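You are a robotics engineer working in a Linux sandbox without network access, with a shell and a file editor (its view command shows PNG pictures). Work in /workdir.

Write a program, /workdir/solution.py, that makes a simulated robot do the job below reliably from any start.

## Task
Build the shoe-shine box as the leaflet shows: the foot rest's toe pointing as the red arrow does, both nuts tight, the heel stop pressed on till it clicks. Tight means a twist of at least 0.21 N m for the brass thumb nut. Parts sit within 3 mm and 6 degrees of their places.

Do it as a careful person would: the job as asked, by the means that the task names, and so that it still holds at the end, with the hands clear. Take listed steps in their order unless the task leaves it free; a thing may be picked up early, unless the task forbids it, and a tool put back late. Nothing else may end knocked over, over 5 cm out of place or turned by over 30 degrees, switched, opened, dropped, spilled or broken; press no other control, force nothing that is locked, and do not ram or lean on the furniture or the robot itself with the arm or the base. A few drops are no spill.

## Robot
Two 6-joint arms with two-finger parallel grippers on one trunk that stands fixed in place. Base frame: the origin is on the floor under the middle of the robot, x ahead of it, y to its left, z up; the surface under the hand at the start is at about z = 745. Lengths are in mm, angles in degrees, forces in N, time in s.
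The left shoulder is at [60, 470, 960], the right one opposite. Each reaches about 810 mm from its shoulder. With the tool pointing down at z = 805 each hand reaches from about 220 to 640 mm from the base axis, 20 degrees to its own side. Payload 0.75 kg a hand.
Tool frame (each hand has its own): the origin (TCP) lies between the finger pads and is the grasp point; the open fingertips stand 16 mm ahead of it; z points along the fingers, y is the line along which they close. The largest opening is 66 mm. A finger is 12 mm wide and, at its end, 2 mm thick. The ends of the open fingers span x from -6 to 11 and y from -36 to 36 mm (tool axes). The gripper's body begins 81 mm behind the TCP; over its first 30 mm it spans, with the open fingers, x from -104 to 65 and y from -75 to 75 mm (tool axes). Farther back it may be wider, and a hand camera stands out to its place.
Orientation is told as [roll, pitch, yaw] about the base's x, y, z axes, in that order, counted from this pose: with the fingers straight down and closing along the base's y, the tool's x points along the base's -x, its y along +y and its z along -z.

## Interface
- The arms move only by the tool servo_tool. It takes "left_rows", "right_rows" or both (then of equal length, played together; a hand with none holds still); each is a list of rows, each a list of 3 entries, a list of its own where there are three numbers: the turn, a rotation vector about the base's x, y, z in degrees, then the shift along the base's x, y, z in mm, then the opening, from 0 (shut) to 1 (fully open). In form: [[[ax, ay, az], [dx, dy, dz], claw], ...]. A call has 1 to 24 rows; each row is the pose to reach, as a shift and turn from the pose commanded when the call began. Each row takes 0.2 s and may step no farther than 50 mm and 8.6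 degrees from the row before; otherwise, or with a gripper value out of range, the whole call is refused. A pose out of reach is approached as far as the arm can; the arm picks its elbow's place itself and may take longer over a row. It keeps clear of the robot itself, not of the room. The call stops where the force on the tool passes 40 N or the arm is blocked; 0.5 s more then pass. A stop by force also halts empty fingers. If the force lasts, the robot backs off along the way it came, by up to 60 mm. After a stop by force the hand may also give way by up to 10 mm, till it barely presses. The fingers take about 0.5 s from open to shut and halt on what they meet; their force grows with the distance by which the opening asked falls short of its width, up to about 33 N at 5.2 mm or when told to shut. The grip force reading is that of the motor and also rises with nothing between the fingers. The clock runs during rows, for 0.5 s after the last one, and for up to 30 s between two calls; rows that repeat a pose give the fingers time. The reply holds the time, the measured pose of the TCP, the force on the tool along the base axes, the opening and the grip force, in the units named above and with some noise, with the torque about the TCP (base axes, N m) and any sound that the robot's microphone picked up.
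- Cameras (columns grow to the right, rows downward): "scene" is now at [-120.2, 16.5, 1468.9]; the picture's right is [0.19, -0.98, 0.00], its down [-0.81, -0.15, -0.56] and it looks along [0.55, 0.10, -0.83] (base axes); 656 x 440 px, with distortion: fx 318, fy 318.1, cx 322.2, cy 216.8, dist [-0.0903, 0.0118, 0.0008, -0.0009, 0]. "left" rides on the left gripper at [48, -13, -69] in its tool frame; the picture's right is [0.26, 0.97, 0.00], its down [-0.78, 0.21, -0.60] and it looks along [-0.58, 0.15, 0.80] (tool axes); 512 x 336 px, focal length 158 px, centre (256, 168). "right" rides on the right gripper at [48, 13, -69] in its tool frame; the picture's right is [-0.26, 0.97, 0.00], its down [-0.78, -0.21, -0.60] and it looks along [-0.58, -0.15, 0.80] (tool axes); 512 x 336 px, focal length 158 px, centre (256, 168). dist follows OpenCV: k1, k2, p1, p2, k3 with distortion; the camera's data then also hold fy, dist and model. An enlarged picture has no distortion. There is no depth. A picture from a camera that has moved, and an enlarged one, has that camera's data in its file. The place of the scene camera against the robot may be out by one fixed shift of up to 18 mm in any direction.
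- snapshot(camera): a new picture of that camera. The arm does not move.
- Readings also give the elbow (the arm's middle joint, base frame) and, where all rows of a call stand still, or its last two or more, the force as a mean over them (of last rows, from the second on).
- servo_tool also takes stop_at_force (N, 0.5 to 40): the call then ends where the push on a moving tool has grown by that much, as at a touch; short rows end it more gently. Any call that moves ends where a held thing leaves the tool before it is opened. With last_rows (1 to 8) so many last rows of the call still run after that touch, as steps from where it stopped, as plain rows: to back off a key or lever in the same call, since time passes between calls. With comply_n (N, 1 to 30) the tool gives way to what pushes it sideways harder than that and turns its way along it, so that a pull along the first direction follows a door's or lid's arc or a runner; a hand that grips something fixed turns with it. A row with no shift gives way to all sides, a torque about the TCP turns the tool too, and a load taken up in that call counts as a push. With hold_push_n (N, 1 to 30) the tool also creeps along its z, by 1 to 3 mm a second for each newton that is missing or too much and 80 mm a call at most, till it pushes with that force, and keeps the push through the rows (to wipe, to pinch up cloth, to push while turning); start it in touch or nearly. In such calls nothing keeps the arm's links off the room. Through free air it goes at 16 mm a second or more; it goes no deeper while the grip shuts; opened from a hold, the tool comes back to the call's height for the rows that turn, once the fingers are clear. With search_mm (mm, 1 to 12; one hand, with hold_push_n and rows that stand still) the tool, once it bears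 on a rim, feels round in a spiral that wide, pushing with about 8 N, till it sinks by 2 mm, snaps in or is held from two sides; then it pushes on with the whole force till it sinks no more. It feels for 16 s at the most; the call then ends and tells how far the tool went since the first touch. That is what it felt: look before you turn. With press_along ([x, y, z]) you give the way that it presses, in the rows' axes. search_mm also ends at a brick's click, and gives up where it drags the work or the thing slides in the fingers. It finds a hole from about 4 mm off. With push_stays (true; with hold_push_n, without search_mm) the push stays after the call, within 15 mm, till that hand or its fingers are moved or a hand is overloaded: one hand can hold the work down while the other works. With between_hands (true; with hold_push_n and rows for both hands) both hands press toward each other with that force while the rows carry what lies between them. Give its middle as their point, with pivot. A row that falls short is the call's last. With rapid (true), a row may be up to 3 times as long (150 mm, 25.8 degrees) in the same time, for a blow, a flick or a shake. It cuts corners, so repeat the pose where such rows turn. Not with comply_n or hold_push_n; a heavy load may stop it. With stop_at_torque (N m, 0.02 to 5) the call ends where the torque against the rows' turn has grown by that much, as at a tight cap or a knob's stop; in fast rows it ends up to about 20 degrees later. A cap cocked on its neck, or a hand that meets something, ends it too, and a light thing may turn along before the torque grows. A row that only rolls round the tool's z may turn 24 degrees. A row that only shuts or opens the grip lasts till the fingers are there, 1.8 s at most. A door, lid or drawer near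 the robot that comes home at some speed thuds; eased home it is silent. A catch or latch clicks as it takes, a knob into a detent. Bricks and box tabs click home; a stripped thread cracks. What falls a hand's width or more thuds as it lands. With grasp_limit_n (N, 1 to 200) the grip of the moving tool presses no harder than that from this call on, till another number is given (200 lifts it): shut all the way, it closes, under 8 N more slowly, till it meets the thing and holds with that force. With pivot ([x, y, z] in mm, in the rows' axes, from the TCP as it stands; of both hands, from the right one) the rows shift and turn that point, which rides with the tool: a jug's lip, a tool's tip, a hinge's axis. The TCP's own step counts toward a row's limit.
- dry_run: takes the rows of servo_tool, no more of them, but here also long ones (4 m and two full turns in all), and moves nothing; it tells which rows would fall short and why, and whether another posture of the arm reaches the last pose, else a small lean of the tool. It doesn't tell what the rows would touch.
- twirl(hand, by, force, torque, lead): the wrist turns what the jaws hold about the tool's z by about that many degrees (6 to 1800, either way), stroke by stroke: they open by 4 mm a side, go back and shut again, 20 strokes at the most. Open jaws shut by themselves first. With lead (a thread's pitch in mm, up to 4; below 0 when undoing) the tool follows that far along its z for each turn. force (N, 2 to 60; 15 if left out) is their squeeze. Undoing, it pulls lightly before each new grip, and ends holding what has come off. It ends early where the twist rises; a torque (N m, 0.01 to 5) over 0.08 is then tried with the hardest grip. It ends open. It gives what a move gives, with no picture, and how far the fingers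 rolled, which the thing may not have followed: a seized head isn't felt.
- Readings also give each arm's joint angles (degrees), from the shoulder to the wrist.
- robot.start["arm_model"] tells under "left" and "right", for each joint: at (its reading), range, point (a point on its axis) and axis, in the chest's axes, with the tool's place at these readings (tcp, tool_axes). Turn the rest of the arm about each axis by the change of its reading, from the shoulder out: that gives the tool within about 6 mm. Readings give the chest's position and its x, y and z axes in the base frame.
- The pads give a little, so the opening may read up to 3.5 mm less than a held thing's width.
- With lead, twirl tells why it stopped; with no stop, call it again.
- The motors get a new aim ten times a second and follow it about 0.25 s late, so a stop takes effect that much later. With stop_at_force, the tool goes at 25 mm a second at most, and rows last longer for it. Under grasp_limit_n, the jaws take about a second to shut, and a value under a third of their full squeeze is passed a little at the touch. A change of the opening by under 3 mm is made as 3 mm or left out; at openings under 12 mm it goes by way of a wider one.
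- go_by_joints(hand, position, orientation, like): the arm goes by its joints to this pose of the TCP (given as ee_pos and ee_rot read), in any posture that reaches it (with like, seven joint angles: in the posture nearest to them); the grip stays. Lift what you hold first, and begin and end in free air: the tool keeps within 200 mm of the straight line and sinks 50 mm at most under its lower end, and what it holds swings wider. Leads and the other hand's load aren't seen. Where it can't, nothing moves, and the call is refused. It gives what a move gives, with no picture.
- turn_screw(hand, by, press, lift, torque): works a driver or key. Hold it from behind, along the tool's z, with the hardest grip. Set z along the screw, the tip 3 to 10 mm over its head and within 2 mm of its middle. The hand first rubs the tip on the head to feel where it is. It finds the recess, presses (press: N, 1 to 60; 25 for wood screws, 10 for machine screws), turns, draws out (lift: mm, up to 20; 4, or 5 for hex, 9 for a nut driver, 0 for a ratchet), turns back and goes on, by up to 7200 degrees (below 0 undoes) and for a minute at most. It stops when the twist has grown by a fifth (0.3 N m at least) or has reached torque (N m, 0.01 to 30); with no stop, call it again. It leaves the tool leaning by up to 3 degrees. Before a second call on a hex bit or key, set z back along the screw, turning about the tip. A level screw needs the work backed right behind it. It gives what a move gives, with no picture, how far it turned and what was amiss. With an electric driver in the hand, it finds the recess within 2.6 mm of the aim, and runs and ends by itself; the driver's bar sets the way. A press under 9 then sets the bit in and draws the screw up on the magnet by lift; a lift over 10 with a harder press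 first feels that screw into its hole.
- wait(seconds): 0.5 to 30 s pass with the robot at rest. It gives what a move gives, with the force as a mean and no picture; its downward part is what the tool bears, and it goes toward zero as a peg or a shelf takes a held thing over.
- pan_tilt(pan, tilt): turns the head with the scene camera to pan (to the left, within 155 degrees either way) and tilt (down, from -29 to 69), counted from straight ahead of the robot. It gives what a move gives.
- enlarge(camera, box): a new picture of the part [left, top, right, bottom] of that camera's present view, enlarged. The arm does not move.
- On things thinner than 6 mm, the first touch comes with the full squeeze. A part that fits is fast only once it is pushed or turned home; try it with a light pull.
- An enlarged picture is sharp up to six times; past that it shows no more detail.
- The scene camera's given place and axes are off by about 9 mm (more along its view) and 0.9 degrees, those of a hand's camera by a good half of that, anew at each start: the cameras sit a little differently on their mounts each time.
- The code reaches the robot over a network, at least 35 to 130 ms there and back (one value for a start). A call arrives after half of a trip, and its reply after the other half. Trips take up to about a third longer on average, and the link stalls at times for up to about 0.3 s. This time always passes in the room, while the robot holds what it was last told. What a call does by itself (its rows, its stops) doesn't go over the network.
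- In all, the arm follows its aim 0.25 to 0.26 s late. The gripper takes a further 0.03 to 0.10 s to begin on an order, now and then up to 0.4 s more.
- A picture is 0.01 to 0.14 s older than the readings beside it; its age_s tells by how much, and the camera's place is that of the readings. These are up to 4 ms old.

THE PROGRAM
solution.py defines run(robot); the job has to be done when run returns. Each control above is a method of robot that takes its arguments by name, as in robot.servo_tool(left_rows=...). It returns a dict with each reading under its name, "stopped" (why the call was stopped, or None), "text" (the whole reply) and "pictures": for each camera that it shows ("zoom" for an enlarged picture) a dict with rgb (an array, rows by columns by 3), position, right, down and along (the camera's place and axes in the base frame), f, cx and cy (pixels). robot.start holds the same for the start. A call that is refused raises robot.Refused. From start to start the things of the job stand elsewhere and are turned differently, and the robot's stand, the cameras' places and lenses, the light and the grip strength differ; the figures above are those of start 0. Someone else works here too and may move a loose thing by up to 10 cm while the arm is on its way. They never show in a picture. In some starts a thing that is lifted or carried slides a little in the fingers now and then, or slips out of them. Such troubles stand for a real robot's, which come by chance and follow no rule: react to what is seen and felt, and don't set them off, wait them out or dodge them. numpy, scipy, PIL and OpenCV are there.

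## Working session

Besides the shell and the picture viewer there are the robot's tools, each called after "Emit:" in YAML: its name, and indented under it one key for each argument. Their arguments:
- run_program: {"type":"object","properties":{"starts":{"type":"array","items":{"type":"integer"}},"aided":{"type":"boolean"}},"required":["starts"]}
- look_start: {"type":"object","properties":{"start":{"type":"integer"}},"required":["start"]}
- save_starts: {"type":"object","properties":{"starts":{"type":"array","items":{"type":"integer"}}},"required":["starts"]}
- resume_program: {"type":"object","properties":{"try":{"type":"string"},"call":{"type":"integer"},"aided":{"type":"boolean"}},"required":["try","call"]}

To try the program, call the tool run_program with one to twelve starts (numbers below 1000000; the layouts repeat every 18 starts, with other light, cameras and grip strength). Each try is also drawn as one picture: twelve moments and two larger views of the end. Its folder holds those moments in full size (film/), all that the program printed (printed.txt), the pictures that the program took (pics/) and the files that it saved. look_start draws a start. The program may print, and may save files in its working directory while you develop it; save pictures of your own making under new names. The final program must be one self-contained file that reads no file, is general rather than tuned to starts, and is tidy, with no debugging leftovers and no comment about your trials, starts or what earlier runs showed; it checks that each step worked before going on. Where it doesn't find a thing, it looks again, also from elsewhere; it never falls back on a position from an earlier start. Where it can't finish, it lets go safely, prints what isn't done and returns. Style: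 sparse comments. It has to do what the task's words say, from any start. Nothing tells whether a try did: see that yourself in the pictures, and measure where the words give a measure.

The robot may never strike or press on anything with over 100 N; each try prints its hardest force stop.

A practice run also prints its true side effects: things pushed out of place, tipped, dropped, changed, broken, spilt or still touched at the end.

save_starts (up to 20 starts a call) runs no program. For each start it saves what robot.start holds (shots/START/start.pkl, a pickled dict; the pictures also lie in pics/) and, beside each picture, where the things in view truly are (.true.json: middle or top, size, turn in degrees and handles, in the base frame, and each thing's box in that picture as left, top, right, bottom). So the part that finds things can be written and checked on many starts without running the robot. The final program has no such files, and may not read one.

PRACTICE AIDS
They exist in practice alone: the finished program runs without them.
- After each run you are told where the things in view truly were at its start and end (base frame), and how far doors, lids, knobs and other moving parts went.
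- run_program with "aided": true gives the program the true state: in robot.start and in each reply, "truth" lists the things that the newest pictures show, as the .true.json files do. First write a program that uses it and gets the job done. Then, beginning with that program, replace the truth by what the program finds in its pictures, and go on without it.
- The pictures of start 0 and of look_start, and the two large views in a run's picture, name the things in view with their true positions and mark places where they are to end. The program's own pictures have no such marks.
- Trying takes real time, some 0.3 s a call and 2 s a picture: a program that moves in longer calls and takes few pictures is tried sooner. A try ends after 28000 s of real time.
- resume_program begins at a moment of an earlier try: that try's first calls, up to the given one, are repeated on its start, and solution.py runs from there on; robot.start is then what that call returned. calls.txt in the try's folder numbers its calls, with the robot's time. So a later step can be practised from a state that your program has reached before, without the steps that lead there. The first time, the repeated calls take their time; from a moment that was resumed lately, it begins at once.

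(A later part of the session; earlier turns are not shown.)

```bash
cd /workdir; grep -v "fit#\|mv miss" runs/025_start0/log.txt | sed 's/TRUE .*centre/TRUE/' | cut -c1-140 | head -230
```

```text
 573  insert R nut (-112.0 0.0 133.0 y-60.0 t0.0) t0 c1
 579     off [0.3 0.2 7.3 0.1 -2.0 0.1]
 579   CK
 579   thread_in R (-112.0 0.0 133.0 y81.3 t0.0) . t926 c4
 583      off [-0.5 0.2 -3.1 0.7 -1.2 -0.1]
 585   let_go R floor(301.3 -111.3 745.0 y89.9 t0.1) t947 c7
 588   verify R nut(302.2 -223.8 883.5 y-108.7 t0.3) nut (-112.0 0.0 138.7 y81.3 t0.0) t951 c7
 591      PLACED nut [-0.6 0.2 0.6 0.5 -0.8 81.7] 0.54
 592  TRUE': [299.0, -111.0, 817.0], 'yaw': 90.0, 'tilt': 0, 'foot_top_z': [745.0, 888.0]}
 592  TRUE': [708.0, -248.0, 756.0], 'yaw': -175.0, 'tilt': 0, 'foot_top_z': [745.0, 767.0]}
 592  CK
 592  tighten nut t951 c9
 595   centre_on R nut 26 t965 c10
 599    -> 6.17
 599   centre_on R nut t969 c12
 604    -> 6.23
 606     roll r 280 twist 0.08 F [-0.2 -1.9  2.5] [ 0.5 -0.2 -0.1] w 28.7 (-111.0 0.2 137.0 y175.8 t0.6)
 609     roll r -280 twist -0.05 F [-0.5 -1.4 -0.1] [-0.6 -0.7  0. ] w 38.8 (-115.1 -2.5 137.1 y95.8 t0.8)
 611     roll r 280 twist 0.08 F [-0.8 -0.5  0.5] [ 1.  -0.3 -0.6] w 28.1 (-111.2 1.1 136.7 y176.3 t0.8)
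 614     roll r -279 twist -0.09 F [-0.1  0.5  0.1] [-0.4  0.   0.1] w 39.1 (-115.5 -2.0 136.8 y95.7 t1.0)
 614   centre_on R nut t1000 c15
 618    -> 4.67
 620     roll r 280 twist 0.02 F [ 2.9  1.3 -0.1] [-0.4 -0.4  0.3] w 28.9 (-108.7 0.3 138.1 y176.9 t0.2)
 623     roll r -280 twist -0.05 F [-0.9 -1.5 -0.5] [ 0.   0.2 -0.2] w 38.8 (-112.5 -3.0 138.2 y96.9 t0.0)
 625     roll r 280 twist 0.05 F [1.3 0.4 1.8] [ 0.4 -0.1  0.7] w 28.9 (-109.0 0.5 137.7 y177.7 t0.1)
 628     roll r -279 twist -0.06 F [ 0.7  0.2 -0.7] [-0.2 -0.5  0.6] w 39.0 (-112.6 -3.6 137.7 y96.6 t0.2)
 628   centre_on R nut t1037 c21
 631    -> 3.16
 633     roll r 280 twist 0.07 F [ 0.8  0.1 -0.8] [ 0.3 -0.7  0.6] w 28.1 (-108.3 -0.4 137.5 y178.0 t0.2)
 636     roll r -279 twist -0.05 F [ 0.9  1.4 -0.1] [-0.1 -0.1 -0.7] w 39.1 (-111.9 -4.8 137.6 y96.8 t0.2)
 638     roll r 280 twist 0.01 F [ 0.7 -0.7 -0.4] [-0.5 -0.3  0.1] w 28.7 (-108.4 -0.4 137.0 y177.4 t0.2)
 641     roll r -280 twist -0.01 F [ 0.1 -0.7 -0.5] [ 0.2  0.1 -0.3] w 38.6 (-111.7 -4.2 137.0 y97.0 t0.2)
 641   centre_on R nut t1070 c26
 644    -> 1.57
 646   STOPPED servo_tool stopped in row 21 (right hand): the torque grew by the amount asked; the commanded pose is now the measured one
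 646     roll r 280 twist -0.19 F [0.4 1.3 1.5] [-0.6  0.9 -0.1] w 29.1 (-109.2 2.8 136.4 y-129.5 t0.1)
 649     roll r -227 twist -0.02 F [-0.6 -0.6 -1.1] [0.5 0.2 0.1] w 39.0 (-110.7 -7.1 142.0 y97.0 t0.7)
 649   centre_on R nut t1090 c32
 654    -> 0.85
 655   twist_home R 0.33 t1098 c37
 656      roll r 5 twist 0.24 F [ 2.4  1.3 -0.3] [ 0.2 -0.6  0.1] w 28.1 (-111.9 -7.6 144.1 y92.7 t1.0)
 657      roll r 5 twist 0.24 F [ 1.4 -0.5  0.5] [-0.5  0.8  0.2] w 28.1 (-112.5 -7.5 144.1 y88.1 t1.0)
 658      roll r 5 twist 0.28 F [ 0.3 -1.3 -0.3] [-0.1  0.4 -0.5] w 28.1 (-112.8 -7.1 144.2 y82.9 t1.0)
 659      roll r 5 twist 0.27 F [-0.8 -1.4 -0.1] [ 0.9 -0.3 -0.6] w 28.1 (-113.4 -7.0 144.1 y77.8 t1.0)
 660      roll r 5 twist 0.30 F [ 0.2 -1.3  0. ] [0.1 0.  0.6] w 28.1 (-113.8 -6.7 144.1 y73.3 t1.1)
 661      roll r 5 twist 0.37 F [ 0.1 -1.4 -0.5] [-0.9  0.8 -0.4] w 28.1 (-114.3 -6.6 144.1 y68.0 t1.0)
 662      roll r 5 twist 0.37 F [ 0.2 -1.3  0.8] [-0.2 -0.4  0.5] w 28.1 (-114.9 -6.2 143.8 y63.4 t1.1)
 662    -> True
 665  CK
 665  approach R nut(275.8 -324.7 745.0 y-0.2 t0.0) g(0.0 0.0 19.5 y0.0 t0.0) t1110 c38
 667   inspect R nut(275.8 -324.7 745.0 y-0.2 t0.0) t1118 c38
 668    -> True
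 668   -> True
 668  pick R nut(275.2 -324.7 746.1 y-7.3 t0.1) g(0.0 0.0 19.5 y0.0 t0.0) t1118 c39
 678  insert R nut (112.0 0.0 133.0 y-30.0 t0.0) t1130 c39
 684     off [-1.8 -4.9 5.6 1.0 -0.0 1.5]
 684   CK
 684   thread_in R (112.0 0.0 133.0 y113.5 t0.0) . t1141 c46
 688      off [-3.2 -3.7 -0.1 0.6 0.1 0.5]
 692      off [-0.2 -0.3 -1.1 1.2 -2.7 0.4]
 696      off [0.5 -0.1 -3.5 0.4 0.1 0.7]
 698   let_go R floor(300.7 -112.8 745.0 y89.1 t0.1) t1197 c69
 701   verify R nut(302.5 -0.9 883.5 y-76.8 t1.0) nut (112.0 0.0 138.7 y113.5 t0.0) t1200 c69
 704      PLACED nut [0.3 0.1 0.6 0.0 -0.2 78.5] 0.58
 704  CK
 704  tighten nut t1200 c75
 707   centre_on R nut 26 t1218 c75
 712    -> 5.98
 712   centre_on R nut t1228 c83
 717    -> 6.05
 719     roll r 280 twist 0.06 F [2.3 7.  0.6] [-0.2 -1.  -1.1] w 27.6 (125.4 3.5 147.5 y-163.0 t2.4)
 722     roll r -279 twist -0.04 F [-1.1 -2.  -0.4] [-0.8 -0.6  0.7] w 38.6 (127.4 0.5 152.0 y116.7 t1.6)
 726     roll r 0 twist -0.02 F [-3.1 -6.2 -1.3] [0.1 0.4 0. ] w 39.0 (129.7 -1.2 156.7 y116.7 t0.9)
 726   centre_on R nut t1257 c91
 729  PRINT Setback: the box is not where it was
 729  recover t1257 c99
 729   resurvey t1257 c99
 729    park L t1257 c99
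 731    park R t1272 c99
 739    search t1282 c110
 739  CK
 739  tighten nut t1282 c110
 744   centre_on R nut 26 t1312 c110
 749    -> 1.07
 749   centre_on R nut t1319 c115
 754    -> 1.02
 758     roll r 1 twist 0.06 F [-1.5 -3.1  0. ] [-0.7  0.3 -0.2] w 39.0 (99.2 1.7 153.4 y-55.6 t0.2)
 758   centre_on R nut t1331 c120
 763    -> 1.13
 767     roll r 2 twist 0.06 F [-1.4 -2.7  0. ] [-0.9  1.1 -0.2] w 39.0 (98.7 1.8 151.7 y-56.1 t0.1)
 767   centre_on R nut t1343 c125
 772    -> 1.02
 776     roll r 2 twist 0.01 F [-2.  -2.6 -0.3] [-0.5 -0.4  0.5] w 39.0 (97.3 2.7 150.7 y-56.3 t0.1)
 776   centre_on R nut t1355 c130
 781    -> 0.92
 782   STOPPED servo_tool stopped in row 1 (right hand): the force on the tool passed its limit at 40 N (the readings are from after the sto
 782  PRINT Setback: the right arm was stopped: stopped in row 1 (right hand): the force on the tool passed its limit at 40 N (the readings 
 782  recover t1364 c136
 782   resurvey t1364 c136
 782    park L t1364 c136
 784    park R t1372 c136
 792    search t1382 c138
 792  CK
 792  tighten nut t1382 c138
 797   centre_on R nut 26 t1404 c139
 802    -> 1.00
 802   centre_on R nut t1411 c144
 807    -> 1.00
 809   STOPPED servo_tool stopped in row 2 (right hand): the torque grew by the amount asked; the commanded pose is now the measured one
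 809     roll r 280 twist -0.30 F [-0.2  1.1  0. ] [1.1 0.3 0. ] w 28.3 (110.3 3.9 136.7 y-59.7 t0.3)
 812     roll r -0 twist -0.00 F [-0.2 -0.6 -0.4] [0.7 0.2 0.4] w 39.1 (108.0 3.3 136.8 y-59.0 t0.9)
 812   centre_on R nut t1424 c149
 817    -> 0.97
 818   twist_home R 0.31 t1433 c155
 819      roll r 5 twist 0.32 F [ 2.  -1.3 -0.6] [-0.1  0.7 -0.4] w 28.1 (110.5 3.6 135.9 y-62.5 t0.1)
 820      roll r 5 twist 0.40 F [ 0.7 -1.3 -0.3] [ 0.5 -0.1 -0.5] w 28.1 (111.0 3.5 135.9 y-67.2 t0.0)
 821      roll r 5 twist 0.41 F [ 0.9 -2.2  0. ] [0.7 0.6 0.2] w 28.3 (111.3 3.5 135.9 y-72.2 t0.0)
 821    -> True
 824  CK
 824  approach R pillar(477.6 -337.7 745.0 y1.1 t0.0) g(3.9 1.0 40.0 y0.0 t0.0) t1440 c160
 826   inspect R pillar(477.6 -337.7 745.0 y1.1 t0.0) t1451 c160
 827    -> True
 827   -> True
 827  pick R pillar(477.6 -337.2 745.8 y3.3 t0.1) g(3.9 1.0 40.0 y0.0 t0.0) t1451 c160
 837  insert R pillar (45.0 0.0 133.0 y150.0 t0.0) t1462 c160
 842     off [2.3 5.4 10.4 -0.7 0.9 0.5]
 842   CK
 842   thread_in R (45.0 0.0 133.0 y150.0 t0.0) . t1467 c166
 846      off [3.7 1.9 0.0 -0.7 1.3 0.4]
 850      off [0.4 0.2 -3.5 -0.9 1.7 0.2]
 850   seat R (45.0 0.0 133.0 y150.0 t0.0) t1490 c180
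 854      off [-0.0 0.1 1.3 -1.9 3.9 0.9]
 858      off [0.3 0.2 0.7 -1.0 2.1 0.2]
 858   let_go R floor(289.9 -86.3 745.8 y-107.2 t0.2) t1509 c194
 861   verify R pillar(276.8 -129.0 880.1 y43.2 t3.6) pillar (45.0 0.0 133.0 y150.0 t0.0) t1521 c194
 864      PLACED pillar [0.2 -0.3 0.2 0.2 -0.1 0.4] 0.74
 864  CK
 864  approach R pillar(392.0 -299.2 745.0 y0.0 t0.0) g(3.9 1.0 40.0 y0.0 t0.0) t1521 c204
 865   inspect R pillar(392.0 -299.2 745.0 y0.0 t0.0) t1535 c204
 866    -> True
 866   -> True
 866  pick R pillar(392.2 -298.9 745.8 y1.4 t0.0) g(3.9 1.0 40.0 y0.0 t0.0) t1535 c204
 875  insert R pillar (-45.0 0.0 133.0 y150.0 t0.0) t1545 c205
 880     off [1.9 1.1 12.2 -0.2 0.0 0.6]
 880   CK
 880   thread_in R (-45.0 0.0 133.0 y150.0 t0.0) . t1549 c213
 884      off [3.2 0.2 -0.1 -0.3 0.7 0.7]
 888      off [0.6 -0.0 -2.8 -1.8 4.3 0.3]
 888   seat R (-45.0 0.0 133.0 y150.0 t0.0) t1576 c228
 892      off [3.8 1.3 10.4 -1.4 3.8 0.6]
 896      off [4.5 1.3 10.3 -2.2 6.1 0.3]
 896   let_go R floor(289.5 -85.5 745.8 y-107.3 t0.2) t1597 c244
 899   verify R pillar(305.4 -38.2 894.6 y43.3 t7.5) pillar (-45.0 0.0 133.0 y150.0 t0.0) t1610 c244
 902      PLACED pillar [7.5 2.6 13.1 -1.4 5.7 0.2] 0.07
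 902     NOT ACCEPTED
 902  CK
 902  approach R pillar(305.3 -36.8 891.9 y42.9 t6.0) g(3.9 1.0 40.0 y0.0 t0.0) t1610 c254
 903   inspect R pillar(305.3 -36.8 891.9 y42.9 t6.0) t1622 c255
 904  PRINT Setback: the pillar is not where it was
 904  recover t1622 c257
 904   resurvey t1622 c257
 904    park L t1622 c257
 906    park R t1631 c257
 914    search t1639 c260
 914  CK
 914  approach R pillar(305.3 -36.8 891.9 y42.9 t6.0) g(3.9 1.0 40.0 y0.0 t0.0) t1639 c261
 916   inspect R pillar(305.3 -36.8 891.9 y42.9 t6.0) t1651 c261
 917  PRINT Setback: the pillar is not where it was
 917  recover t1651 c264
 917   resurvey t1651 c264
 917    park L t1651 c264
 917    park R t1651 c264
 925    search t1662 c266
 925  CK
 925  approach R pillar(305.3 -36.8 891.9 y42.9 t6.0) g(3.9 1.0 40.0 y0.0 t0.0) t1662 c268
 927   inspect R pillar(305.3 -36.8 891.9 y42.9 t6.0) t1673 c268
 928  PRINT Setback: the pillar is not where it was
 928  recover t1673 c271
 928   resurvey t1673 c271
 928    park L t1673 c271
 928    park R t1673 c271
 936    search t1679 c272
 936  CK
 936  approach R pillar(305.3 -36.8 891.9 y42.9 t6.0) g(3.9 1.0 40.0 y0.0 t0.0) t1679 c274
 938   inspect R pillar(305.3 -36.8 891.9 y42.9 t6.0) t1686 c274
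 939  PRINT Setback: the pillar is not where it was
 939  recover t1686 c276
 939   resurvey t1686 c276
 939    park L t1686 c276
 939    park R t1686 c276
 947    search t1691 c278
 947  CK
 947  approach R pillar(305.3 -36.8 891.9 y42.9 t6.0) g(3.9 1.0 40.0 y0.0 t0.0) t1691 c280
 949   inspect R pillar(305.3 -36.8 891.9 y42.9 t6.0) t1698 c280
 950  PRINT Setback: the pillar is not where it was
 951  TRUE': [287.0, -85.0, 817.0], 'yaw': 73.0, 'tilt': 0, 'foot_top_z': [745.0, 888.0]}
 951  TRUE': [708.0, -248.0, 756.0], 'yaw': -175.0, 'tilt': 0, 'foot_top_z': [745.0, 767.0]}
```

```bash
cd /workdir; ls; wc -l src/*.py; cat mk.sh; cat src/a_geom.py src/b_parts.py
```

```text
L.py
log.txt
m.py
mk.sh
pics
runs
shots
solution.py
src
start0
t1.py
t10.py
t11.py
t12.py
t13.py
t14.py
t15.py
t16.py
t17.py
t18.py
t19.py
t2.py
t20.py
t21.py
t22.py
t23.py
t24.py
t25.py
t26.py
t27.py
t28.py
t29.py
t3.py
t30.py
t31.py
t32.py
t33.py
t34.py
t35.py
t36.py
t37.py
t38.py
t39.py
t4.py
t40.py
t41.py
t42.py
t43.py
t44.py
t45.py
t5.py
t6.py
t7.py
t8.py
t9.py
v
x
   198 src/a_geom.py
    76 src/b_parts.py
   207 src/c_vision.py
   210 src/d_find.py
   326 src/e_arm.py
   305 src/f_plan.py
   257 src/g_sight.py
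   418 src/h_work.py
   119 src/i_job.py
  2116 total
#!/bin/bash
# mk.sh [checkpoint [experiment file]]
cd /workdir; { cat src/*.py; if [ -n "$1" ]; then echo "RESUME='$1'"; else echo RESUME=None; fi; cat x/tail.py; [ -n "$2" ] && cat $2; } > solution.py; python3 -c "import solution"
"""Builds the shoe-shine box. Lengths are in mm, angles in radians."""
import functools
import itertools
from collections import Counter, namedtuple

import cv2
import numpy as np
from numpy.linalg import inv, norm
from scipy.linalg import block_diag
from scipy.optimize import least_squares
from scipy.spatial import ConvexHull, cKDTree
from scipy.spatial.transform import Rotation

cv2.setNumThreads(1)
DEG = np.pi / 180
TABLE_Z = 745.0
UP = np.array([0.0, 0.0, 1.0])
DOWN = np.diag([-1.0, 1.0, -1.0])


# ---------------------------------------------------------------- geometry

def rot_x(a):
    c, s = np.cos(a), np.sin(a)
    return np.array([[1, 0, 0], [0, c, -s], [0, s, c]])


def rot_y(a):
    c, s = np.cos(a), np.sin(a)
    return np.array([[c, 0, s], [0, 1, 0], [-s, 0, c]])


def rot_z(a):
    c, s = np.cos(a), np.sin(a)
    return np.array([[c, -s, 0], [s, c, 0], [0, 0, 1]])


def pose(p=(0, 0, 0), R=None):
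    M = np.eye(4)
    M[:3, 3] = p
    if R is not None:
        M[:3, :3] = R
    return M


def flat(x, y, z=0.0, yaw=0.0):
    return pose((x, y, z), rot_z(yaw))


def raised(M, dz):
    return pose((0, 0, dz)) @ M


def apply(M, points):
    return np.asarray(points) @ M[:3, :3].T + M[:3, 3]


def rotvec(R):
    return Rotation.from_matrix(R).as_rotvec()


def rotmat(v):
    return cv2.Rodrigues(np.array(v, float))[0]


def twist(v):
    return pose(v[:3], rotmat(v[3:]))


def untwist(M):
    return np.r_[M[:3, 3], rotvec(M[:3, :3])]


def blend(A, B, s):
    return pose(A[:3, 3] + s * (B[:3, 3] - A[:3, 3]), rotmat(s * rotvec(B[:3, :3] @ A[:3, :3].T)) @ A[:3, :3])


def yaw_of(M):
    return np.arctan2(M[1, 0] - M[0, 1], M[0, 0] + M[1, 1])


def acos(c):
    return np.arccos(min(max(c, -1.0), 1.0))


def wrap(a, period=2 * np.pi):
    return (a + period / 2) % period - period / 2


def unit(v):
    return v / (norm(v, axis=-1, keepdims=True) + 1e-12)


def spread(shift, turn):
    """Six standard deviations from mm and degrees."""
    return np.r_[np.broadcast_to(shift, 3), np.broadcast_to(turn, 3) * DEG]


class Frame:
    def __init__(self, local, parent=None, model=None, kind=None):
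        self.local, self.parent, self.kind = local, parent, kind
        self.model = MODELS[kind] if kind else model

    @property
    def world(self):
        return self.local if self.parent is None else self.parent.world @ self.local

    def chain(self):
        return [self] + (self.parent.chain() if self.parent else [])

    def attach(self, parent):
        world = self.world
        self.parent, self.local = parent, world if parent is None else inv(parent.world) @ world


class Model:
    """A union of convex solids, each given as (corner points, material)."""

    def __init__(self, *solids, step=1.0):
        planes, owner, edges, self.faces = [], [], [], []
        for k, (points, _) in enumerate(solids):
            hull = ConvexHull(points)
            _, first, face = np.unique(hull.equations.round(4) + 0.0, axis=0, return_index=True, return_inverse=True)
            face = face.ravel()
            for i, j in zip(*np.nonzero(face[:, None] < face[hull.neighbors])):
                a, b = points[np.delete(hull.simplices[i], j)]
                n = int(np.ceil(norm(b - a) / step))
                sides = hull.equations[[i, hull.neighbors[i, j]], :3].ravel()
                edges.append(np.c_[a + np.outer(np.arange(n) + 0.5, (b - a) / n), np.tile(np.r_[(b - a) / n, sides], (n, 1))])
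            planes.append(hull.equations[first])
            owner += [k] * len(first)
        self.planes, self.owner = np.vstack(planes), np.array(owner)
        self.first = np.searchsorted(self.owner, np.arange(len(solids)))
        self.material = np.array([m for _, m in solids])
        self.points, self.steps, self.side_a, self.side_b = np.split(np.vstack(edges), 4, axis=1)
        self.smooth = (self.side_a * self.side_b).sum(1) > np.cos(24 * DEG)
        self.solids = [p for p, _ in solids]
        self.corners = np.vstack(self.solids)
        self.low, self.high = self.corners.min(0), self.corners.max(0)
        self.centre = (self.low + self.high) / 2
        self.radius = norm(self.corners - self.centre, axis=1).max()
        cloud = np.vstack([self.corners, self.points])
        self.cloud = cloud[np.unique((cloud // 5).astype(int), axis=0, return_index=True)[1]]
        self.body = self.solids[0] if self.radius > 160 else self.corners[ConvexHull(self.corners).vertices]

    def cast(self, origin, rays):
        """Distance along each ray to the first hit, and the plane that is hit."""
        slope = rays @ self.planes[:, :3].T
        slope[slope == 0] = 1e-12
        t = -(self.planes[:, :3] @ origin + self.planes[:, 3]) / slope
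        inward = np.where(slope < 0, t, -np.inf)
        enter = np.maximum.reduceat(inward, self.first, axis=1)
        leave = np.minimum.reduceat(np.where(slope > 0, t, np.inf), self.first, axis=1)
        enter[(enter > leave) | (enter < 0)] = np.inf
        solid = enter.argmin(1)
        return enter.min(1), np.where(self.owner == solid[:, None], inward, -np.inf).argmax(1)

    def distance(self, points):
        """A lower bound on the distance of each point; negative inside."""
        d = points @ self.planes[:, :3].T + self.planes[:, 3]
        return np.maximum.reduceat(d, self.first, axis=-1).min(-1)


def gap(a, A, b, B, enough=30.0):
    """Distance between two models at poses A and B, where it is under `enough`."""
    M, least = inv(A) @ B, enough
    if norm(apply(M, b.centre) - a.centre) < a.radius + b.radius + enough:
        for solid, other in ((a, b), (b, a)):
            p = apply(M, other.cloud)
            p = p[((p > solid.low - enough) & (p < solid.high + enough)).all(1)]
            least = min(least, solid.distance(p).min()) if len(p) else least
            M = inv(M)
    return least


def slab(outline, z0, z1, material):
    return np.array([(x, y, z) for x, y in outline for z in (z0, z1)], float), material


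def box(x, y, z, material):
    """Each of x, y, z is a (low, high) pair or a width about zero."""
    spans = [(-s / 2, s / 2) if np.isscalar(s) else s for s in (x, y, z)]
    return np.array(list(itertools.product(*spans)), float), material


def lathe(x, y, profile, material, sides=24):
    a = np.arange(sides) * 2 * np.pi / sides
    return np.vstack([np.c_[x + r * np.cos(a), y + r * np.sin(a), np.full(sides, z)] for r, z in profile]), material


def disc(x, y, diameter, z, material):
    return lathe(x, y, [(diameter / 2, z - 0.1), (diameter / 2, z + 0.02)], material)


def rounded(length, width, radius):
    a = np.linspace(0, np.pi / 2, 6)
    return [(sx * (length / 2 - radius + radius * np.cos(t)), sy * (width / 2 - radius + radius * np.sin(t)))
            for sx in (-1, 1) for sy in (-1, 1) for t in a]


# ---------------------------------------------------------------- the kit (origin: middle of the underside)

CLOTH, PINE, WALNUT, RED, BRASS, BLACK, STEEL, HOLE, BIRCH, PAPER, FINGER, ROBOT = range(12)
SIGNS = (-1, 1)
CORNERS = ((1, 1), (-1, 1), (-1, -1), (1, -1))
SOLE = [(-94.5, 11), (-93.6, 15), (-91.5, 18.4), (-88.5, 20.4), (-84.5, 21.5), (38, 29.2), (45, 29.1), (52, 28),
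        (89.5, 18.2), (94, 16.4), (97.2, 13.1), (99, 9.4), (99.5, 5.4)]


def peg(x, y, diameter, z0, z1):
    r = diameter / 2
    return lathe(x, y, [(r, z0), (r, z1 - 2.2), (r - 1, z1)], PINE)


def board(length, height, material, bevels=1):
    """A 6 mm board that is bevelled along its lower edge, or along both."""
    profile = [(1.6, 0), (3, 3.4)] + ([(3, height - 3.4), (1.6, height)] if bevels == 2 else [(3, height)])
    return np.array([(a * length / 2, b * y, z) for a, b in CORNERS for y, z in profile]), material


MODELS = {
    "floor": Model(slab(rounded(280, 190, 8), 3, 21, PINE), box(200, 120, (0, 3), HOLE),
                   slab([(40.7, -94.9), (40.7, -77.5), (60, -86.2)], 20.9, 21.02, STEEL),
                   *[box((112 * a - 8.2, 112 * a + 8.2), (66 * b - 8.2, 66 * b + 8.2), (20.9, 21.02), HOLE) for a, b in CORNERS],
                   *[lathe(112 * a, 0, [(2.9, 21), (2.9, 141.8), (2.1, 143)], STEEL, 16) for a in SIGNS]),
    "post": Model(box(15.6, 15.6, (0, 14), WALNUT), box((-14, 3.9), (-14, 3.9), (14, 98), WALNUT),
                  box((-7, 14), (-7, 14), (14, 98), WALNUT), box((11.1, 14), (-14, -7), (14, 98), WALNUT),
                  box((-14, -7), (11.1, 14), (14, 98), WALNUT), peg(0, 0, 8, 98, 110)),
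    "side wall": Model(board(209, 37, RED), box((-104.5, -3.6), 6, (37, 55), RED), box((3.6, 104.5), 6, (37, 55), RED)),
    "end wall": Model(board(117, 83, RED, 2)),
    "divider": Model(board(139.6, 37, PINE), box(163, 6, (37, 55), PINE)),
    "rail": Model(slab(rounded(28, 160, 3.5), 0, 14, WALNUT), disc(0, 0, 6.7, 14, HOLE),
                  *[disc(0, 66 * a, 8.5, 14, HOLE) for a in SIGNS]),
    "bridge": Model(slab(rounded(256, 40, 6.5), 0, 14, PINE), *[disc(112 * a, 0, 6.9, 14, HOLE) for a in SIGNS],
                    *[peg(45 * a, 0, 10, 14, 25) for a in SIGNS]),
    "nut": Model(lathe(0, 0, [(9.5, 0), (9.5, 6)], BRASS), lathe(0, 0, [(14.7, 6), (14.7, 15), (13.7, 16)], BRASS),
                 disc(0, 0, 6.4, 16, HOLE)),
    "pillar": Model(lathe(0, 0, [(14, 0), (14, 11), (11, 16.6)], WALNUT), lathe(0, 0, [(11, 16.6), (14, 22), (14, 34)], WALNUT),
                    peg(0, 0, 10, 34, 45)),
    "foot rest": Model(slab(SOLE + [(x, -y) for x, y in SOLE], 0, 13, PINE), *[disc(45 * a, 0, 10.5, 13, HOLE) for a in SIGNS],
                       *[lathe(-77, 10 * a, [(2.5, 13), (2.5, 22)], STEEL, 16) for a in SIGNS],
                       *[box((x - 3, x + 3), 33.4, (12.9, 13.02), STEEL) for x in (-22.3, -10.3, 1.7, 13.7, 25.7, 61.7, 73.7)]),
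    "heel stop": Model(slab(rounded(17.8, 37.6, 4.5), 0, 16.5, BLACK)),
    "rack": Model(box((-115, 178), 224, (0, 6), BIRCH), box((127, 178), 224, (6, 21), BIRCH),
                  *[box((x + 8 * a - 4.5, x + 8 * a + 4.5), 90, (6, 20), BIRCH) for x in (-94, -47, 0, 47, 94) for a in SIGNS]),
    "leaflet": Model((np.array([(x, y, z) for x, z in ((0, 0), (140, 252), (150, 0)) for y in (-211, 211)], float), PAPER)),
}
KIT = {"bridge": 1, "foot rest": 1, "rail": 2, "post": 4, "pillar": 2, "nut": 2, "heel stop": 1}
HALF_TURNS = [flat(0, 0), flat(0, 0, 0, np.pi)]
QUARTER_TURNS = [flat(0, 0, 0, k * np.pi / 2) for k in range(4)]
ROUND = ("nut", "pillar")
RESTS = {"post": [rot_y(a * DEG) for a in (0, 90, 76, 104)], "pillar": [rot_y(0), rot_y(np.pi / 2)]}
RACK_SLOTS = ((-94, "divider"), (-47, "side wall"), (0, "side wall"), (47, "end wall"), (94, "end wall"))

# Per material: mean tone, its scatter, and how the hues go with each other and with brightness.
TONES = np.array([
    (.01, .00, 4.68, .025, .02, .30, .30, .04, .03), (.36, -.27, 4.89, .03, .045, .36, -.42, -.10, .16),
    (.42, -.17, 3.95, .04, .06, .65, -.77, -.11, .16), (1.06, -.05, 3.79, .10, .045, .30, 1.03, -.08, .12),
    (.24, -.61, 4.81, .05, .21, .51, -.29, -.11, .45), (.12, .08, 3.71, .025, .025, .39, .07, .03, .04),
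    (.25, -.12, 4.80, .08, .14, .45, -.50, .00, .00), (.44, -.39, 3.60, .15, .25, .60, -.50, .00, .00),
    (.29, -.19, 4.50, .025, .035, .38, -.34, -.07, .05), (.15, .03, 5.10, .022, .03, .25, .00, .00, .00),
    (.13, .05, 3.83, .03, .03, .49, .00, .02, .02), (.13, .05, 3.83, .03, .03, .49, .00, .02, .02)])
TONE_MEAN = TONES[:, :3]
TONE_ROOT = np.array([np.array([[1, -a, a * c - b], [0, 1, -c], [0, 0, 1]]) / t[3:6, None] for t in TONES for a, b, c in [t[6:]]])

FINGER_TIP = [(-1.45, 0, 16), (8.75, 0, 16), (-1.45, 1, 16), (8.75, 1, 16),
              (-17.25, 4.2, -30), (17.15, 5.1, -30), (-15.25, 21.8, -30), (17.15, 23.8, -30)]
FINGER_BASE = [(x, y, z) for x, z in ((-17, -28), (17.5, -28), (-29, -58), (26, -42), (26, -58)) for y in (5, 27)]


def fingers(width, material):
    solids = [(FINGER_TIP, material), (FINGER_BASE, ROBOT)]
    return Model(*[((np.array(p) + [0, width / 2, 0]) * [1, s, 1], m) for p, m in solids for s in SIGNS],
                 step=1.0 if material == FINGER else 4.0)
```

```bash
cd /workdir; cat src/e_arm.py
```

```text
# ---------------------------------------------------------------- the arms

UPPER, BEND, FOREARM, WRIST = np.hypot(59.5, 300), np.arctan2(59.5, 300), 300.0, 199.75
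JOINT_LOW, JOINT_HIGH = np.array([[-110, -80, 13, -105, 8, -165], [110, 69.3, 170, 105, 124, 165]]) * DEG
TIP = np.array([4.0, 0.0, 16.0])
BODY = Model(box((-38, 15), 150, (-105, -72), ROBOT), box((-40, 42), 84, (-200, -62), ROBOT), box((33, 67), 66, (-105, -58), ROBOT),
             box((-104, -35), 60, (-135, -81), ROBOT), box(100, 110, (-250, -150), ROBOT), step=6.0)
LINK = Model(box(90, 100, (-45, 320), ROBOT), step=12.0)
BASE_PLATE = Frame(np.eye(4), model=Model(box((-200, 183), 1200, (700, 838), ROBOT), step=20.0))
EYE = np.eye(4)
HAND_SIZE, HAND_FOCUS = np.array([512, 336]), 157.8
GIVE = np.array([0.22, 0.22, 0.3, 1, 1, 1]) * DEG / 1000
TREMOR, BEATS = np.array([0.22, 0.3, 0.35, 0.3, 0.3, 0.3]) * DEG, np.array([4, 2, 2, 5, 6, 7])


class Setback(Exception):
    """A step that failed in a way that a fresh look may mend."""


@functools.lru_cache(None)
def blind_fingers(width):
    return fingers(width, ROBOT)


class Arm:
    """Joint angles are the readings plus calibrated offsets; `bias` is what the last look found left over at the tool."""

    def __init__(self, name):
        self.name, self.side = name, 1 if name == "left" else -1
        self.shoulder = np.array([60.0, 470 * self.side, 960])
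        along = unit(np.array([-0.578, 0.1535 * self.side, 0.8015]))
        down = unit(np.cross(along, [0.2565 * self.side, 0.9665, 0]))
        self.mount = pose((47.84, -12.63 * self.side, -69.04), np.c_[np.cross(down, along), down, along])
        self.offsets, self.bias, self.tool, self.held, self.cloth = np.zeros(6), EYE, Frame(EYE), None, None
        self.opening, self.aim, self.slack = 66.0, np.zeros(6), np.zeros(6)
        self.grasp, self.origin, self.held_width, self.tries = None, None, 0.0, 0
        # Per joint: what the gravity model leaves over and a factor on the friction band, with their covariance.
        self.play = np.c_[np.zeros(6), np.ones(6)]
        self.play_cov = np.tile(np.diag([0.15 * DEG, 0.25]) ** 2, (6, 1, 1))

    def chain(self, q):
        R0 = rot_z(q[0])
        R1, R2 = R0 @ rot_y(q[1] + BEND), R0 @ rot_y(q[1] + q[2])
        elbow = self.shoulder + UPPER * R1[:, 2]
        R = R2 @ rot_z(q[3]) @ rot_y(q[4]) @ rot_z(q[5])
        return pose(self.shoulder, R1), pose(elbow, R2), pose(elbow + FOREARM * R2[:, 2] + WRIST * R[:, 2], R)

    def fk(self, q):
        return self.chain(q)[2]

    def jacobian(self, q):
        """In the tool's axes."""
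        upper, fore, M = self.chain(q)
        wrist = M[:3, 3] - WRIST * M[:3, 2]
        axes = np.array([UP, upper[:3, 1], upper[:3, 1], fore[:3, 2], fore[:3, :3] @ rot_z(q[3])[:, 1], M[:3, 2]])
        lever = M[:3, 3] - np.array([self.shoulder, self.shoulder, fore[:3, 3], wrist, wrist, wrist])
        return np.vstack([M[:3, :3].T @ np.cross(axes, lever).T, M[:3, :3].T @ axes.T])

    def ik(self, M, draw_in=False):
        """Joint angles for a pose, or None; with draw_in, a pose out of reach is pulled toward the shoulder."""
        w = M[:3, 3] - WRIST * M[:3, 2] - self.shoulder
        r, most = np.hypot(w[0], w[1]), UPPER + FOREARM - (4.0 if draw_in else 0.3)
        if r * r + w[2] ** 2 > most ** 2:
            if not draw_in or abs(w[2]) > most:
                return None
            r = np.sqrt(most ** 2 - w[2] ** 2)
        bend = acos((r * r + w[2] ** 2 - UPPER ** 2 - FOREARM ** 2) / (2 * UPPER * FOREARM))
        q0 = np.arctan2(w[1], w[0])
        q1 = np.arctan2(r, w[2]) - np.arctan2(FOREARM * np.sin(bend), UPPER + FOREARM * np.cos(bend)) - BEND
        R = (rot_z(q0) @ rot_y(q1 + bend + BEND)).T @ M[:3, :3]
        q = np.array([q0, q1, bend + BEND, np.arctan2(R[1, 2], R[0, 2]), acos(R[2, 2]), np.arctan2(R[2, 1], -R[2, 0])])
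        within = np.clip(q, JOINT_LOW + self.offsets, JOINT_HIGH + self.offsets)
        return within if abs(q - within).max() <= 2.5 * DEG * draw_in else None

    def sag(self, q):
        """How far gravity draws each joint from its aim."""
        upper, fore, M = self.chain(q)
        out = np.array([np.cos(q[0]), np.sin(q[0]), 0])
        a, b, c = upper[:3, 2] @ out, fore[:3, 2] @ out, M[:3, 2] @ out
        elbow = 3.75 * b + 0.74 * c
        return np.array([0, 0.15 * (6.15 * a + elbow), 0.2 * elbow, 0, 0, 0]) * DEG

    def read(self, reply):
        name = self.name
        q = np.delete(reply[name + "_joint angles"], 2) * DEG * ([-1, 1, 1, -1, 1, -1] if self.side > 0 else 1)
        M = pose(reply[name + "_ee_pos"], Rotation.from_euler("xyz", reply[name + "_ee_rot"], degrees=True).as_matrix() @ DOWN)
        scale = 1 / spread(0.03, 0.03)
        J = np.vstack([self.jacobian(q) * scale[:, None], np.eye(6) / (0.03 * DEG)])
        self.reading = q + np.linalg.lstsq(J, np.r_[untwist(inv(self.fk(q)) @ M) * scale, np.zeros(6)], rcond=None)[0]
        self.width, self.force = reply[name + "_grip_width"], np.array(reply[name + "_wrist_force"])
        self.twist = -M[:3, 2] @ reply[name + "_wrist_torque"]
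        self.tool.local = self.fk(self.q) @ self.bias

    @property
    def q(self):
        return self.reading + self.offsets

    @property
    def gripping(self):
        return self.width > 0.75 * self.held_width - 2.6

    def band(self, q):
        """The half width of each joint's friction band; the shoulder's grows with its load."""
        return np.array([0.24, 0.2, 0.42, 0.16, 0.14, 0.28]) * DEG + [0, 0.5 * abs(self.sag(q)[1]), 0, 0, 0, 0]

    def aim_for(self, q, slack):
        return q - self.offsets - self.sag(q) - self.play[:, 0] + self.play[:, 1] * self.band(q) * slack

    def aims(self, path):
        """Aims that take the joints along a path, each one leading its joint by the friction band."""
        aims, before = [], self.q
        for q in path:
            self.slack = np.clip(self.slack + (q - before) / (0.025 * DEG), -1, 1)
            aims.append(self.aim_for(q, self.slack))
            before = q
        return aims

    def learn(self, start):
        """Updates the friction model after a move through free air."""
        miss, band = self.aim_for(self.q, self.slack) - self.aim, self.band(self.q)
        for j, travel in enumerate(self.reading - start):
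            P = self.play_cov[j]
            P += np.diag([min(0.1 * abs(travel), 0.06 * DEG), 0.02]) ** 2
            if travel * self.slack[j] > 0.5 * DEG and abs(miss[j]) < 1.2 * DEG:
                h = np.array([1, -self.slack[j] * band[j]])
                gain = P @ h / (h @ P @ h + (0.15 * DEG + 0.1 * band[j] + 0.01 * abs(travel)) ** 2)
                self.play[j] += gain * miss[j]
                P -= np.outer(gain, h @ P)
        self.play[:, 1] = np.clip(self.play[:, 1], 0.4, 2)

    def shape(self, q, width):
        upper, fore, M = self.chain(q)
        return [(blind_fingers(round(width)), M), (BODY, M), (LINK, fore), (LINK, upper)]

    def solids(self, q=None):
        return [Frame(M, model=model) for model, M in self.shape(self.q if q is None else q, self.width)]

    def clearance(self, q, width, things, load=None, enough=30.0):
        """Least gap between the arm, with a (model, pose in the tool) load, and the things or the table."""
        shape = self.shape(q, width)[:3]
        shape += [(load[0], shape[0][1] @ load[1])] if load else []
        least = enough
        for k, (model, M) in enumerate(shape):
            extra = (0, 4, 10, 0)[k]
            low = (model.corners @ M[2, :3]).min() + M[2, 3]
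            least = min(least, low - TABLE_Z - extra)
            for thing in things + [BASE_PLATE]:
                W = thing.world
                if least > -3 and low - extra - least < W[2, 3] + (thing.model.body @ W[2, :3]).max() + 130 * (thing.kind == "floor"):
                    least = min(least, gap(model, M, thing.model, W, max(least, 0) + extra) - extra)
        return least

    def strain(self, q):
        """How much a posture costs in precision."""
        tilt = acos(-self.fk(q)[2, 2]) / DEG
        near_limit = np.maximum(1 - np.minimum(q - JOINT_LOW, JOINT_HIGH - q) / (np.array([1, 5, 28, 25, 18, 12]) * DEG), 0)
        return (tilt / 45) ** 2 + 3 * (near_limit ** 2).sum() + 0.05 * abs(q[5])

    def line(self, A, B, step=12.0):
        """Joint path of a straight move, with a short first row to take up the slack."""
        length = max(norm(B[:3, 3] - A[:3, 3]), 250 * norm(rotvec(B[:3, :3] @ A[:3, :3].T)))
        n = int(length / step) + 1
        shares = ([0.7 / length] if length / n > 2.5 else []) + [(k + 1) / n for k in range(n)]
        return [self.ik(blend(A, B, s) @ inv(self.bias), True) for s in shares]

    def sweep(self, a, b, step=36.0):
        """Joint path of a move that is straight in the joints."""
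        poses = [self.fk(a + (b - a) * k / 4) for k in range(5)]
        length = 4 * max(max(norm(B[:3, 3] - A[:3, 3]), 330 * norm(rotvec(B[:3, :3] @ A[:3, :3].T))) for A, B in zip(poses, poses[1:]))
        n = int(length / step) + 1
        return [a + (b - a) * (k + 1) / n for k in range(n)]

    def rise(self, q, things, load, least):
        """Postures above this one, 20 mm apart, as far up as they are free."""
        path, M = [q], self.fk(q)
        while len(path) < 17:
            q = self.ik(raised(M, 20 * len(path)), True)
            if q is None or self.clearance(q, self.opening, things, load, 12) < least:
                return
            path.append(q)
            yield q

    def route(self, goal, things):
        """A free joint path to the goal: up, across and down, as low as it can be."""
        load = self.held and (self.held.model, self.held.local)
        ends = [self.clearance(q, self.opening, things, load, 19) - 1 for q in (self.q, goal)]
        across = self.sweep(self.q, goal, 15)
        if len(across) < 9 and all(self.clearance(q, self.opening, things, load, 19) > min(ends) for q in across):
            return self.sweep(self.q, goal)
        up, down = ([q] + list(self.rise(q, things, load, min(end, 6))) for q, end in zip((self.q, goal), ends))
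        free = [[k for k, q in enumerate(side) if self.clearance(q, self.opening, things, load, 19) > 18] for side in (up, down)]
        for i, j in sorted(itertools.product(*[ks[::2] + ks[-1:] for ks in free]), key=lambda ij: sum(ij) + max(ij)):
            across = self.sweep(up[i], down[j], 18)
            if all(self.clearance(q, self.opening, things, load, 19) > 18 for q in across[len(across) // 2::-1] + across[len(across) // 2:]):
                return up[1:i + 1] + up[i:i + 1] * (i > 0) + self.sweep(up[i], down[j]) + down[j::-1] * (j > 0)
        return None


class Rig:
    """The robot: both arms and the three cameras."""

    def __init__(self, robot):
        self.robot, self.arms = robot, [Arm("left"), Arm("right")]
        self.head, self.lens, self.cloth, self.clicked = Frame(EYE), None, None, False
        self.take(robot.start)

    def take(self, reply):
        self.reply = reply
        self.clicked |= any(line.startswith("heard") and "click" in line for line in reply["text"].splitlines())
        for arm in self.arms:
            arm.read(reply)

    def other(self, arm):
        return self.arms[arm is self.arms[0]]

    def send(self, aims, **options):
        """Plays joint aims, the same number for each arm given."""
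        tracks = {arm: [arm.aim] + list(track) for arm, track in aims.items()}
        pieces = [1] + [max(len(arm.sweep(t[k], t[k + 1], 45)) for arm, t in tracks.items()) for k in range(len(next(iter(aims.values()))))]
        tracks = {arm: [t[k - 1] + (t[k] - t[k - 1]) * (i + 1) / pieces[k] for k in range(1, len(t)) for i in range(pieces[k])]
                  for arm, t in tracks.items()}
        for k in range(0, sum(pieces) - 1, 24):
            rows = {}
            for arm, track in tracks.items():
                A = arm.fk(arm.aim)
                rows[arm] = [[(rotvec(B[:3, :3] @ A[:3, :3].T) / DEG).tolist(), (B[:3, 3] - A[:3, 3]).tolist(), arm.opening / 66]
                             for B in map(arm.fk, track[k:k + 24])]
                arm.aim = track[k:k + 24][-1]
            self.play(rows, **options)

    def play(self, rows, **options):
        self.take(self.robot.servo_tool(**{arm.name + "_rows": own for arm, own in rows.items()}, **options))
        if self.reply["stopped"]:
            for arm in rows:
                arm.aim, arm.slack = arm.reading.copy(), np.zeros(6)
            if "stop_at_torque" not in options:
                raise Setback("the %s arm was stopped: %s" % (" and ".join(a.name for a in rows), self.reply["stopped"]))

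    def follow(self, arm, path, free=True, **options):
        if not path or any(q is None for q in path):
            raise Setback("the %s arm has no free way" % arm.name)
        start, fast = arm.reading, len(arm.sweep(([arm.q] + path)[-2], path[-1], 13)) > 1
        self.send({arm: arm.aims(path + path[-1:] * 2 * fast)}, **options)
        if free:
            arm.learn(start)

    def straight(self, arm, M, step=12.0, free=True):
        self.follow(arm, arm.line(arm.tool.world, M, step), free)

    def settle(self, arm, M, points=(TIP,), within=1.5, tries=2):
        """Corrects until these points of the tool are where the pose M puts them."""
        for _ in range(tries):
            if norm(apply(M, points) - apply(arm.tool.world, points), axis=1).max() < within:
                break
            self.straight(arm, M)

    def shake(self, arm, poses, size=1.0):
        """Goes through the poses with trembling joints, which frees them of friction and lets a part find its hole."""
        aims, k = [], np.arange(len(poses))
        sizes = np.minimum(np.minimum(k + 1, 2) / 2, k[::-1] / 5)
        for M, n, share in zip(poses, k, sizes):
            q = arm.ik(M @ inv(arm.bias), True)
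            if q is None:
                raise Setback("the %s arm doesn't reach" % arm.name)
            aims.append(arm.aim_for(q, 0) + share * (arm.band(q) * arm.play[:, 1] + size * TREMOR) * (1 - 2 * (2 * n // BEATS % 2)) * [1, 1, -1, -1, 1, -1])
        arm.slack = np.zeros(6)
        self.send({arm: aims})

    def roll(self, arm, turn, step=23.5 * DEG, **options):
        """Turns the last joint alone."""
        angles = np.linspace(0, turn, int(abs(turn) / step) + 2)[1:]
        rows = [[(arm.fk(arm.aim)[:3, 2] * a / DEG).tolist(), [0, 0, 0], arm.opening / 66] for a in angles]
        arm.aim, before = arm.aim + [0, 0, 0, 0, 0, turn], arm.q[5]
        self.play({arm: (rows + rows[-1:])[:24]}, **options)
        turned = flat(0, 0, 0, arm.q[5] - before)
        arm.bias = inv(turned) @ arm.bias @ turned
        arm.read(self.reply)

    def lean(self, arm, q, forces):
        """Presses straight down with these forces in turn, from a posture of touch."""
        give = -GIVE * (arm.fk(q)[2, :3] @ arm.jacobian(q)[:3])
        self.send({arm: arm.aims([q + force * give for force in forces])})

    def relax(self, arm):
        arm.slack = np.zeros(6)
        self.send({arm: [arm.aim_for(arm.q, arm.slack)]})

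    def grip(self, arm, width, **options):
        arm.opening = float(np.clip(width, 0, 66))
        self.send({arm: [arm.aim] * 2}, **options)

    def reset(self, arm, q):
        """Goes by the joints, after which the commanded pose is known again."""
        arm.aim, arm.slack = arm.aim_for(q, 0), np.zeros(6)
        M = arm.fk(arm.aim)
        like = np.insert(arm.aim * ([-1, 1, 1, -1, 1, -1] if arm.side > 0 else 1), 2, 0) / DEG
        self.take(self.robot.go_by_joints(hand=arm.name, position=M[:3, 3].tolist(), like=like.tolist(),
                                          orientation=Rotation.from_matrix(M[:3, :3] @ DOWN).as_euler("xyz", degrees=True).tolist()))

    def enlarge(self, camera, uv, size, zoom=6):
        low, high = uv.min(0), uv.max(0)
        half = size / 2 * np.clip(((high - low) / size).max(), 1 / zoom, 1)
        centre = np.clip((low + high) / 2, half, size - half)
        reply = self.robot.enlarge(camera=camera, box=[int(round(v)) for v in np.r_[centre - half, centre + half]])
        return reply["pictures"]["zoom"]

    def scene_picture(self, points):
        lens = self.lens
        p = apply(inv(self.head.world), points)
        xy = p[:, :2] / p[:, 2:]
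        r2 = (xy * xy).sum(1, keepdims=True)
        uv = lens["f"] * xy * (1 + lens["dist"][0] * r2 + lens["dist"][1] * r2 * r2) + [lens["cx"], lens["cy"]]
        return self.enlarge("scene", uv, np.array(lens["rgb"].shape[1::-1]))

    def scene_view(self, picture, frame=None):
        return View(picture, frame or self.head, self.cloth, self.arms[0].solids() + self.arms[1].solids() + [BASE_PLATE])

    def hand_view(self, arm, points):
        """An enlarged picture that holds the points; it is valid until the arm moves."""
        camera = Frame(arm.mount, arm.tool)
        p = apply(inv(camera.world), points)
        uv = np.clip(HAND_SIZE / 2 + HAND_FOCUS * p[:, :2] / np.maximum(p[:, 2:], 10), 0, HAND_SIZE)
        blockers = [Frame(EYE, arm.tool, blind_fingers(round(arm.width))), BASE_PLATE] + self.other(arm).solids()
        return View(self.enlarge(arm.name, uv, HAND_SIZE), camera, arm.cloth, blockers)
```

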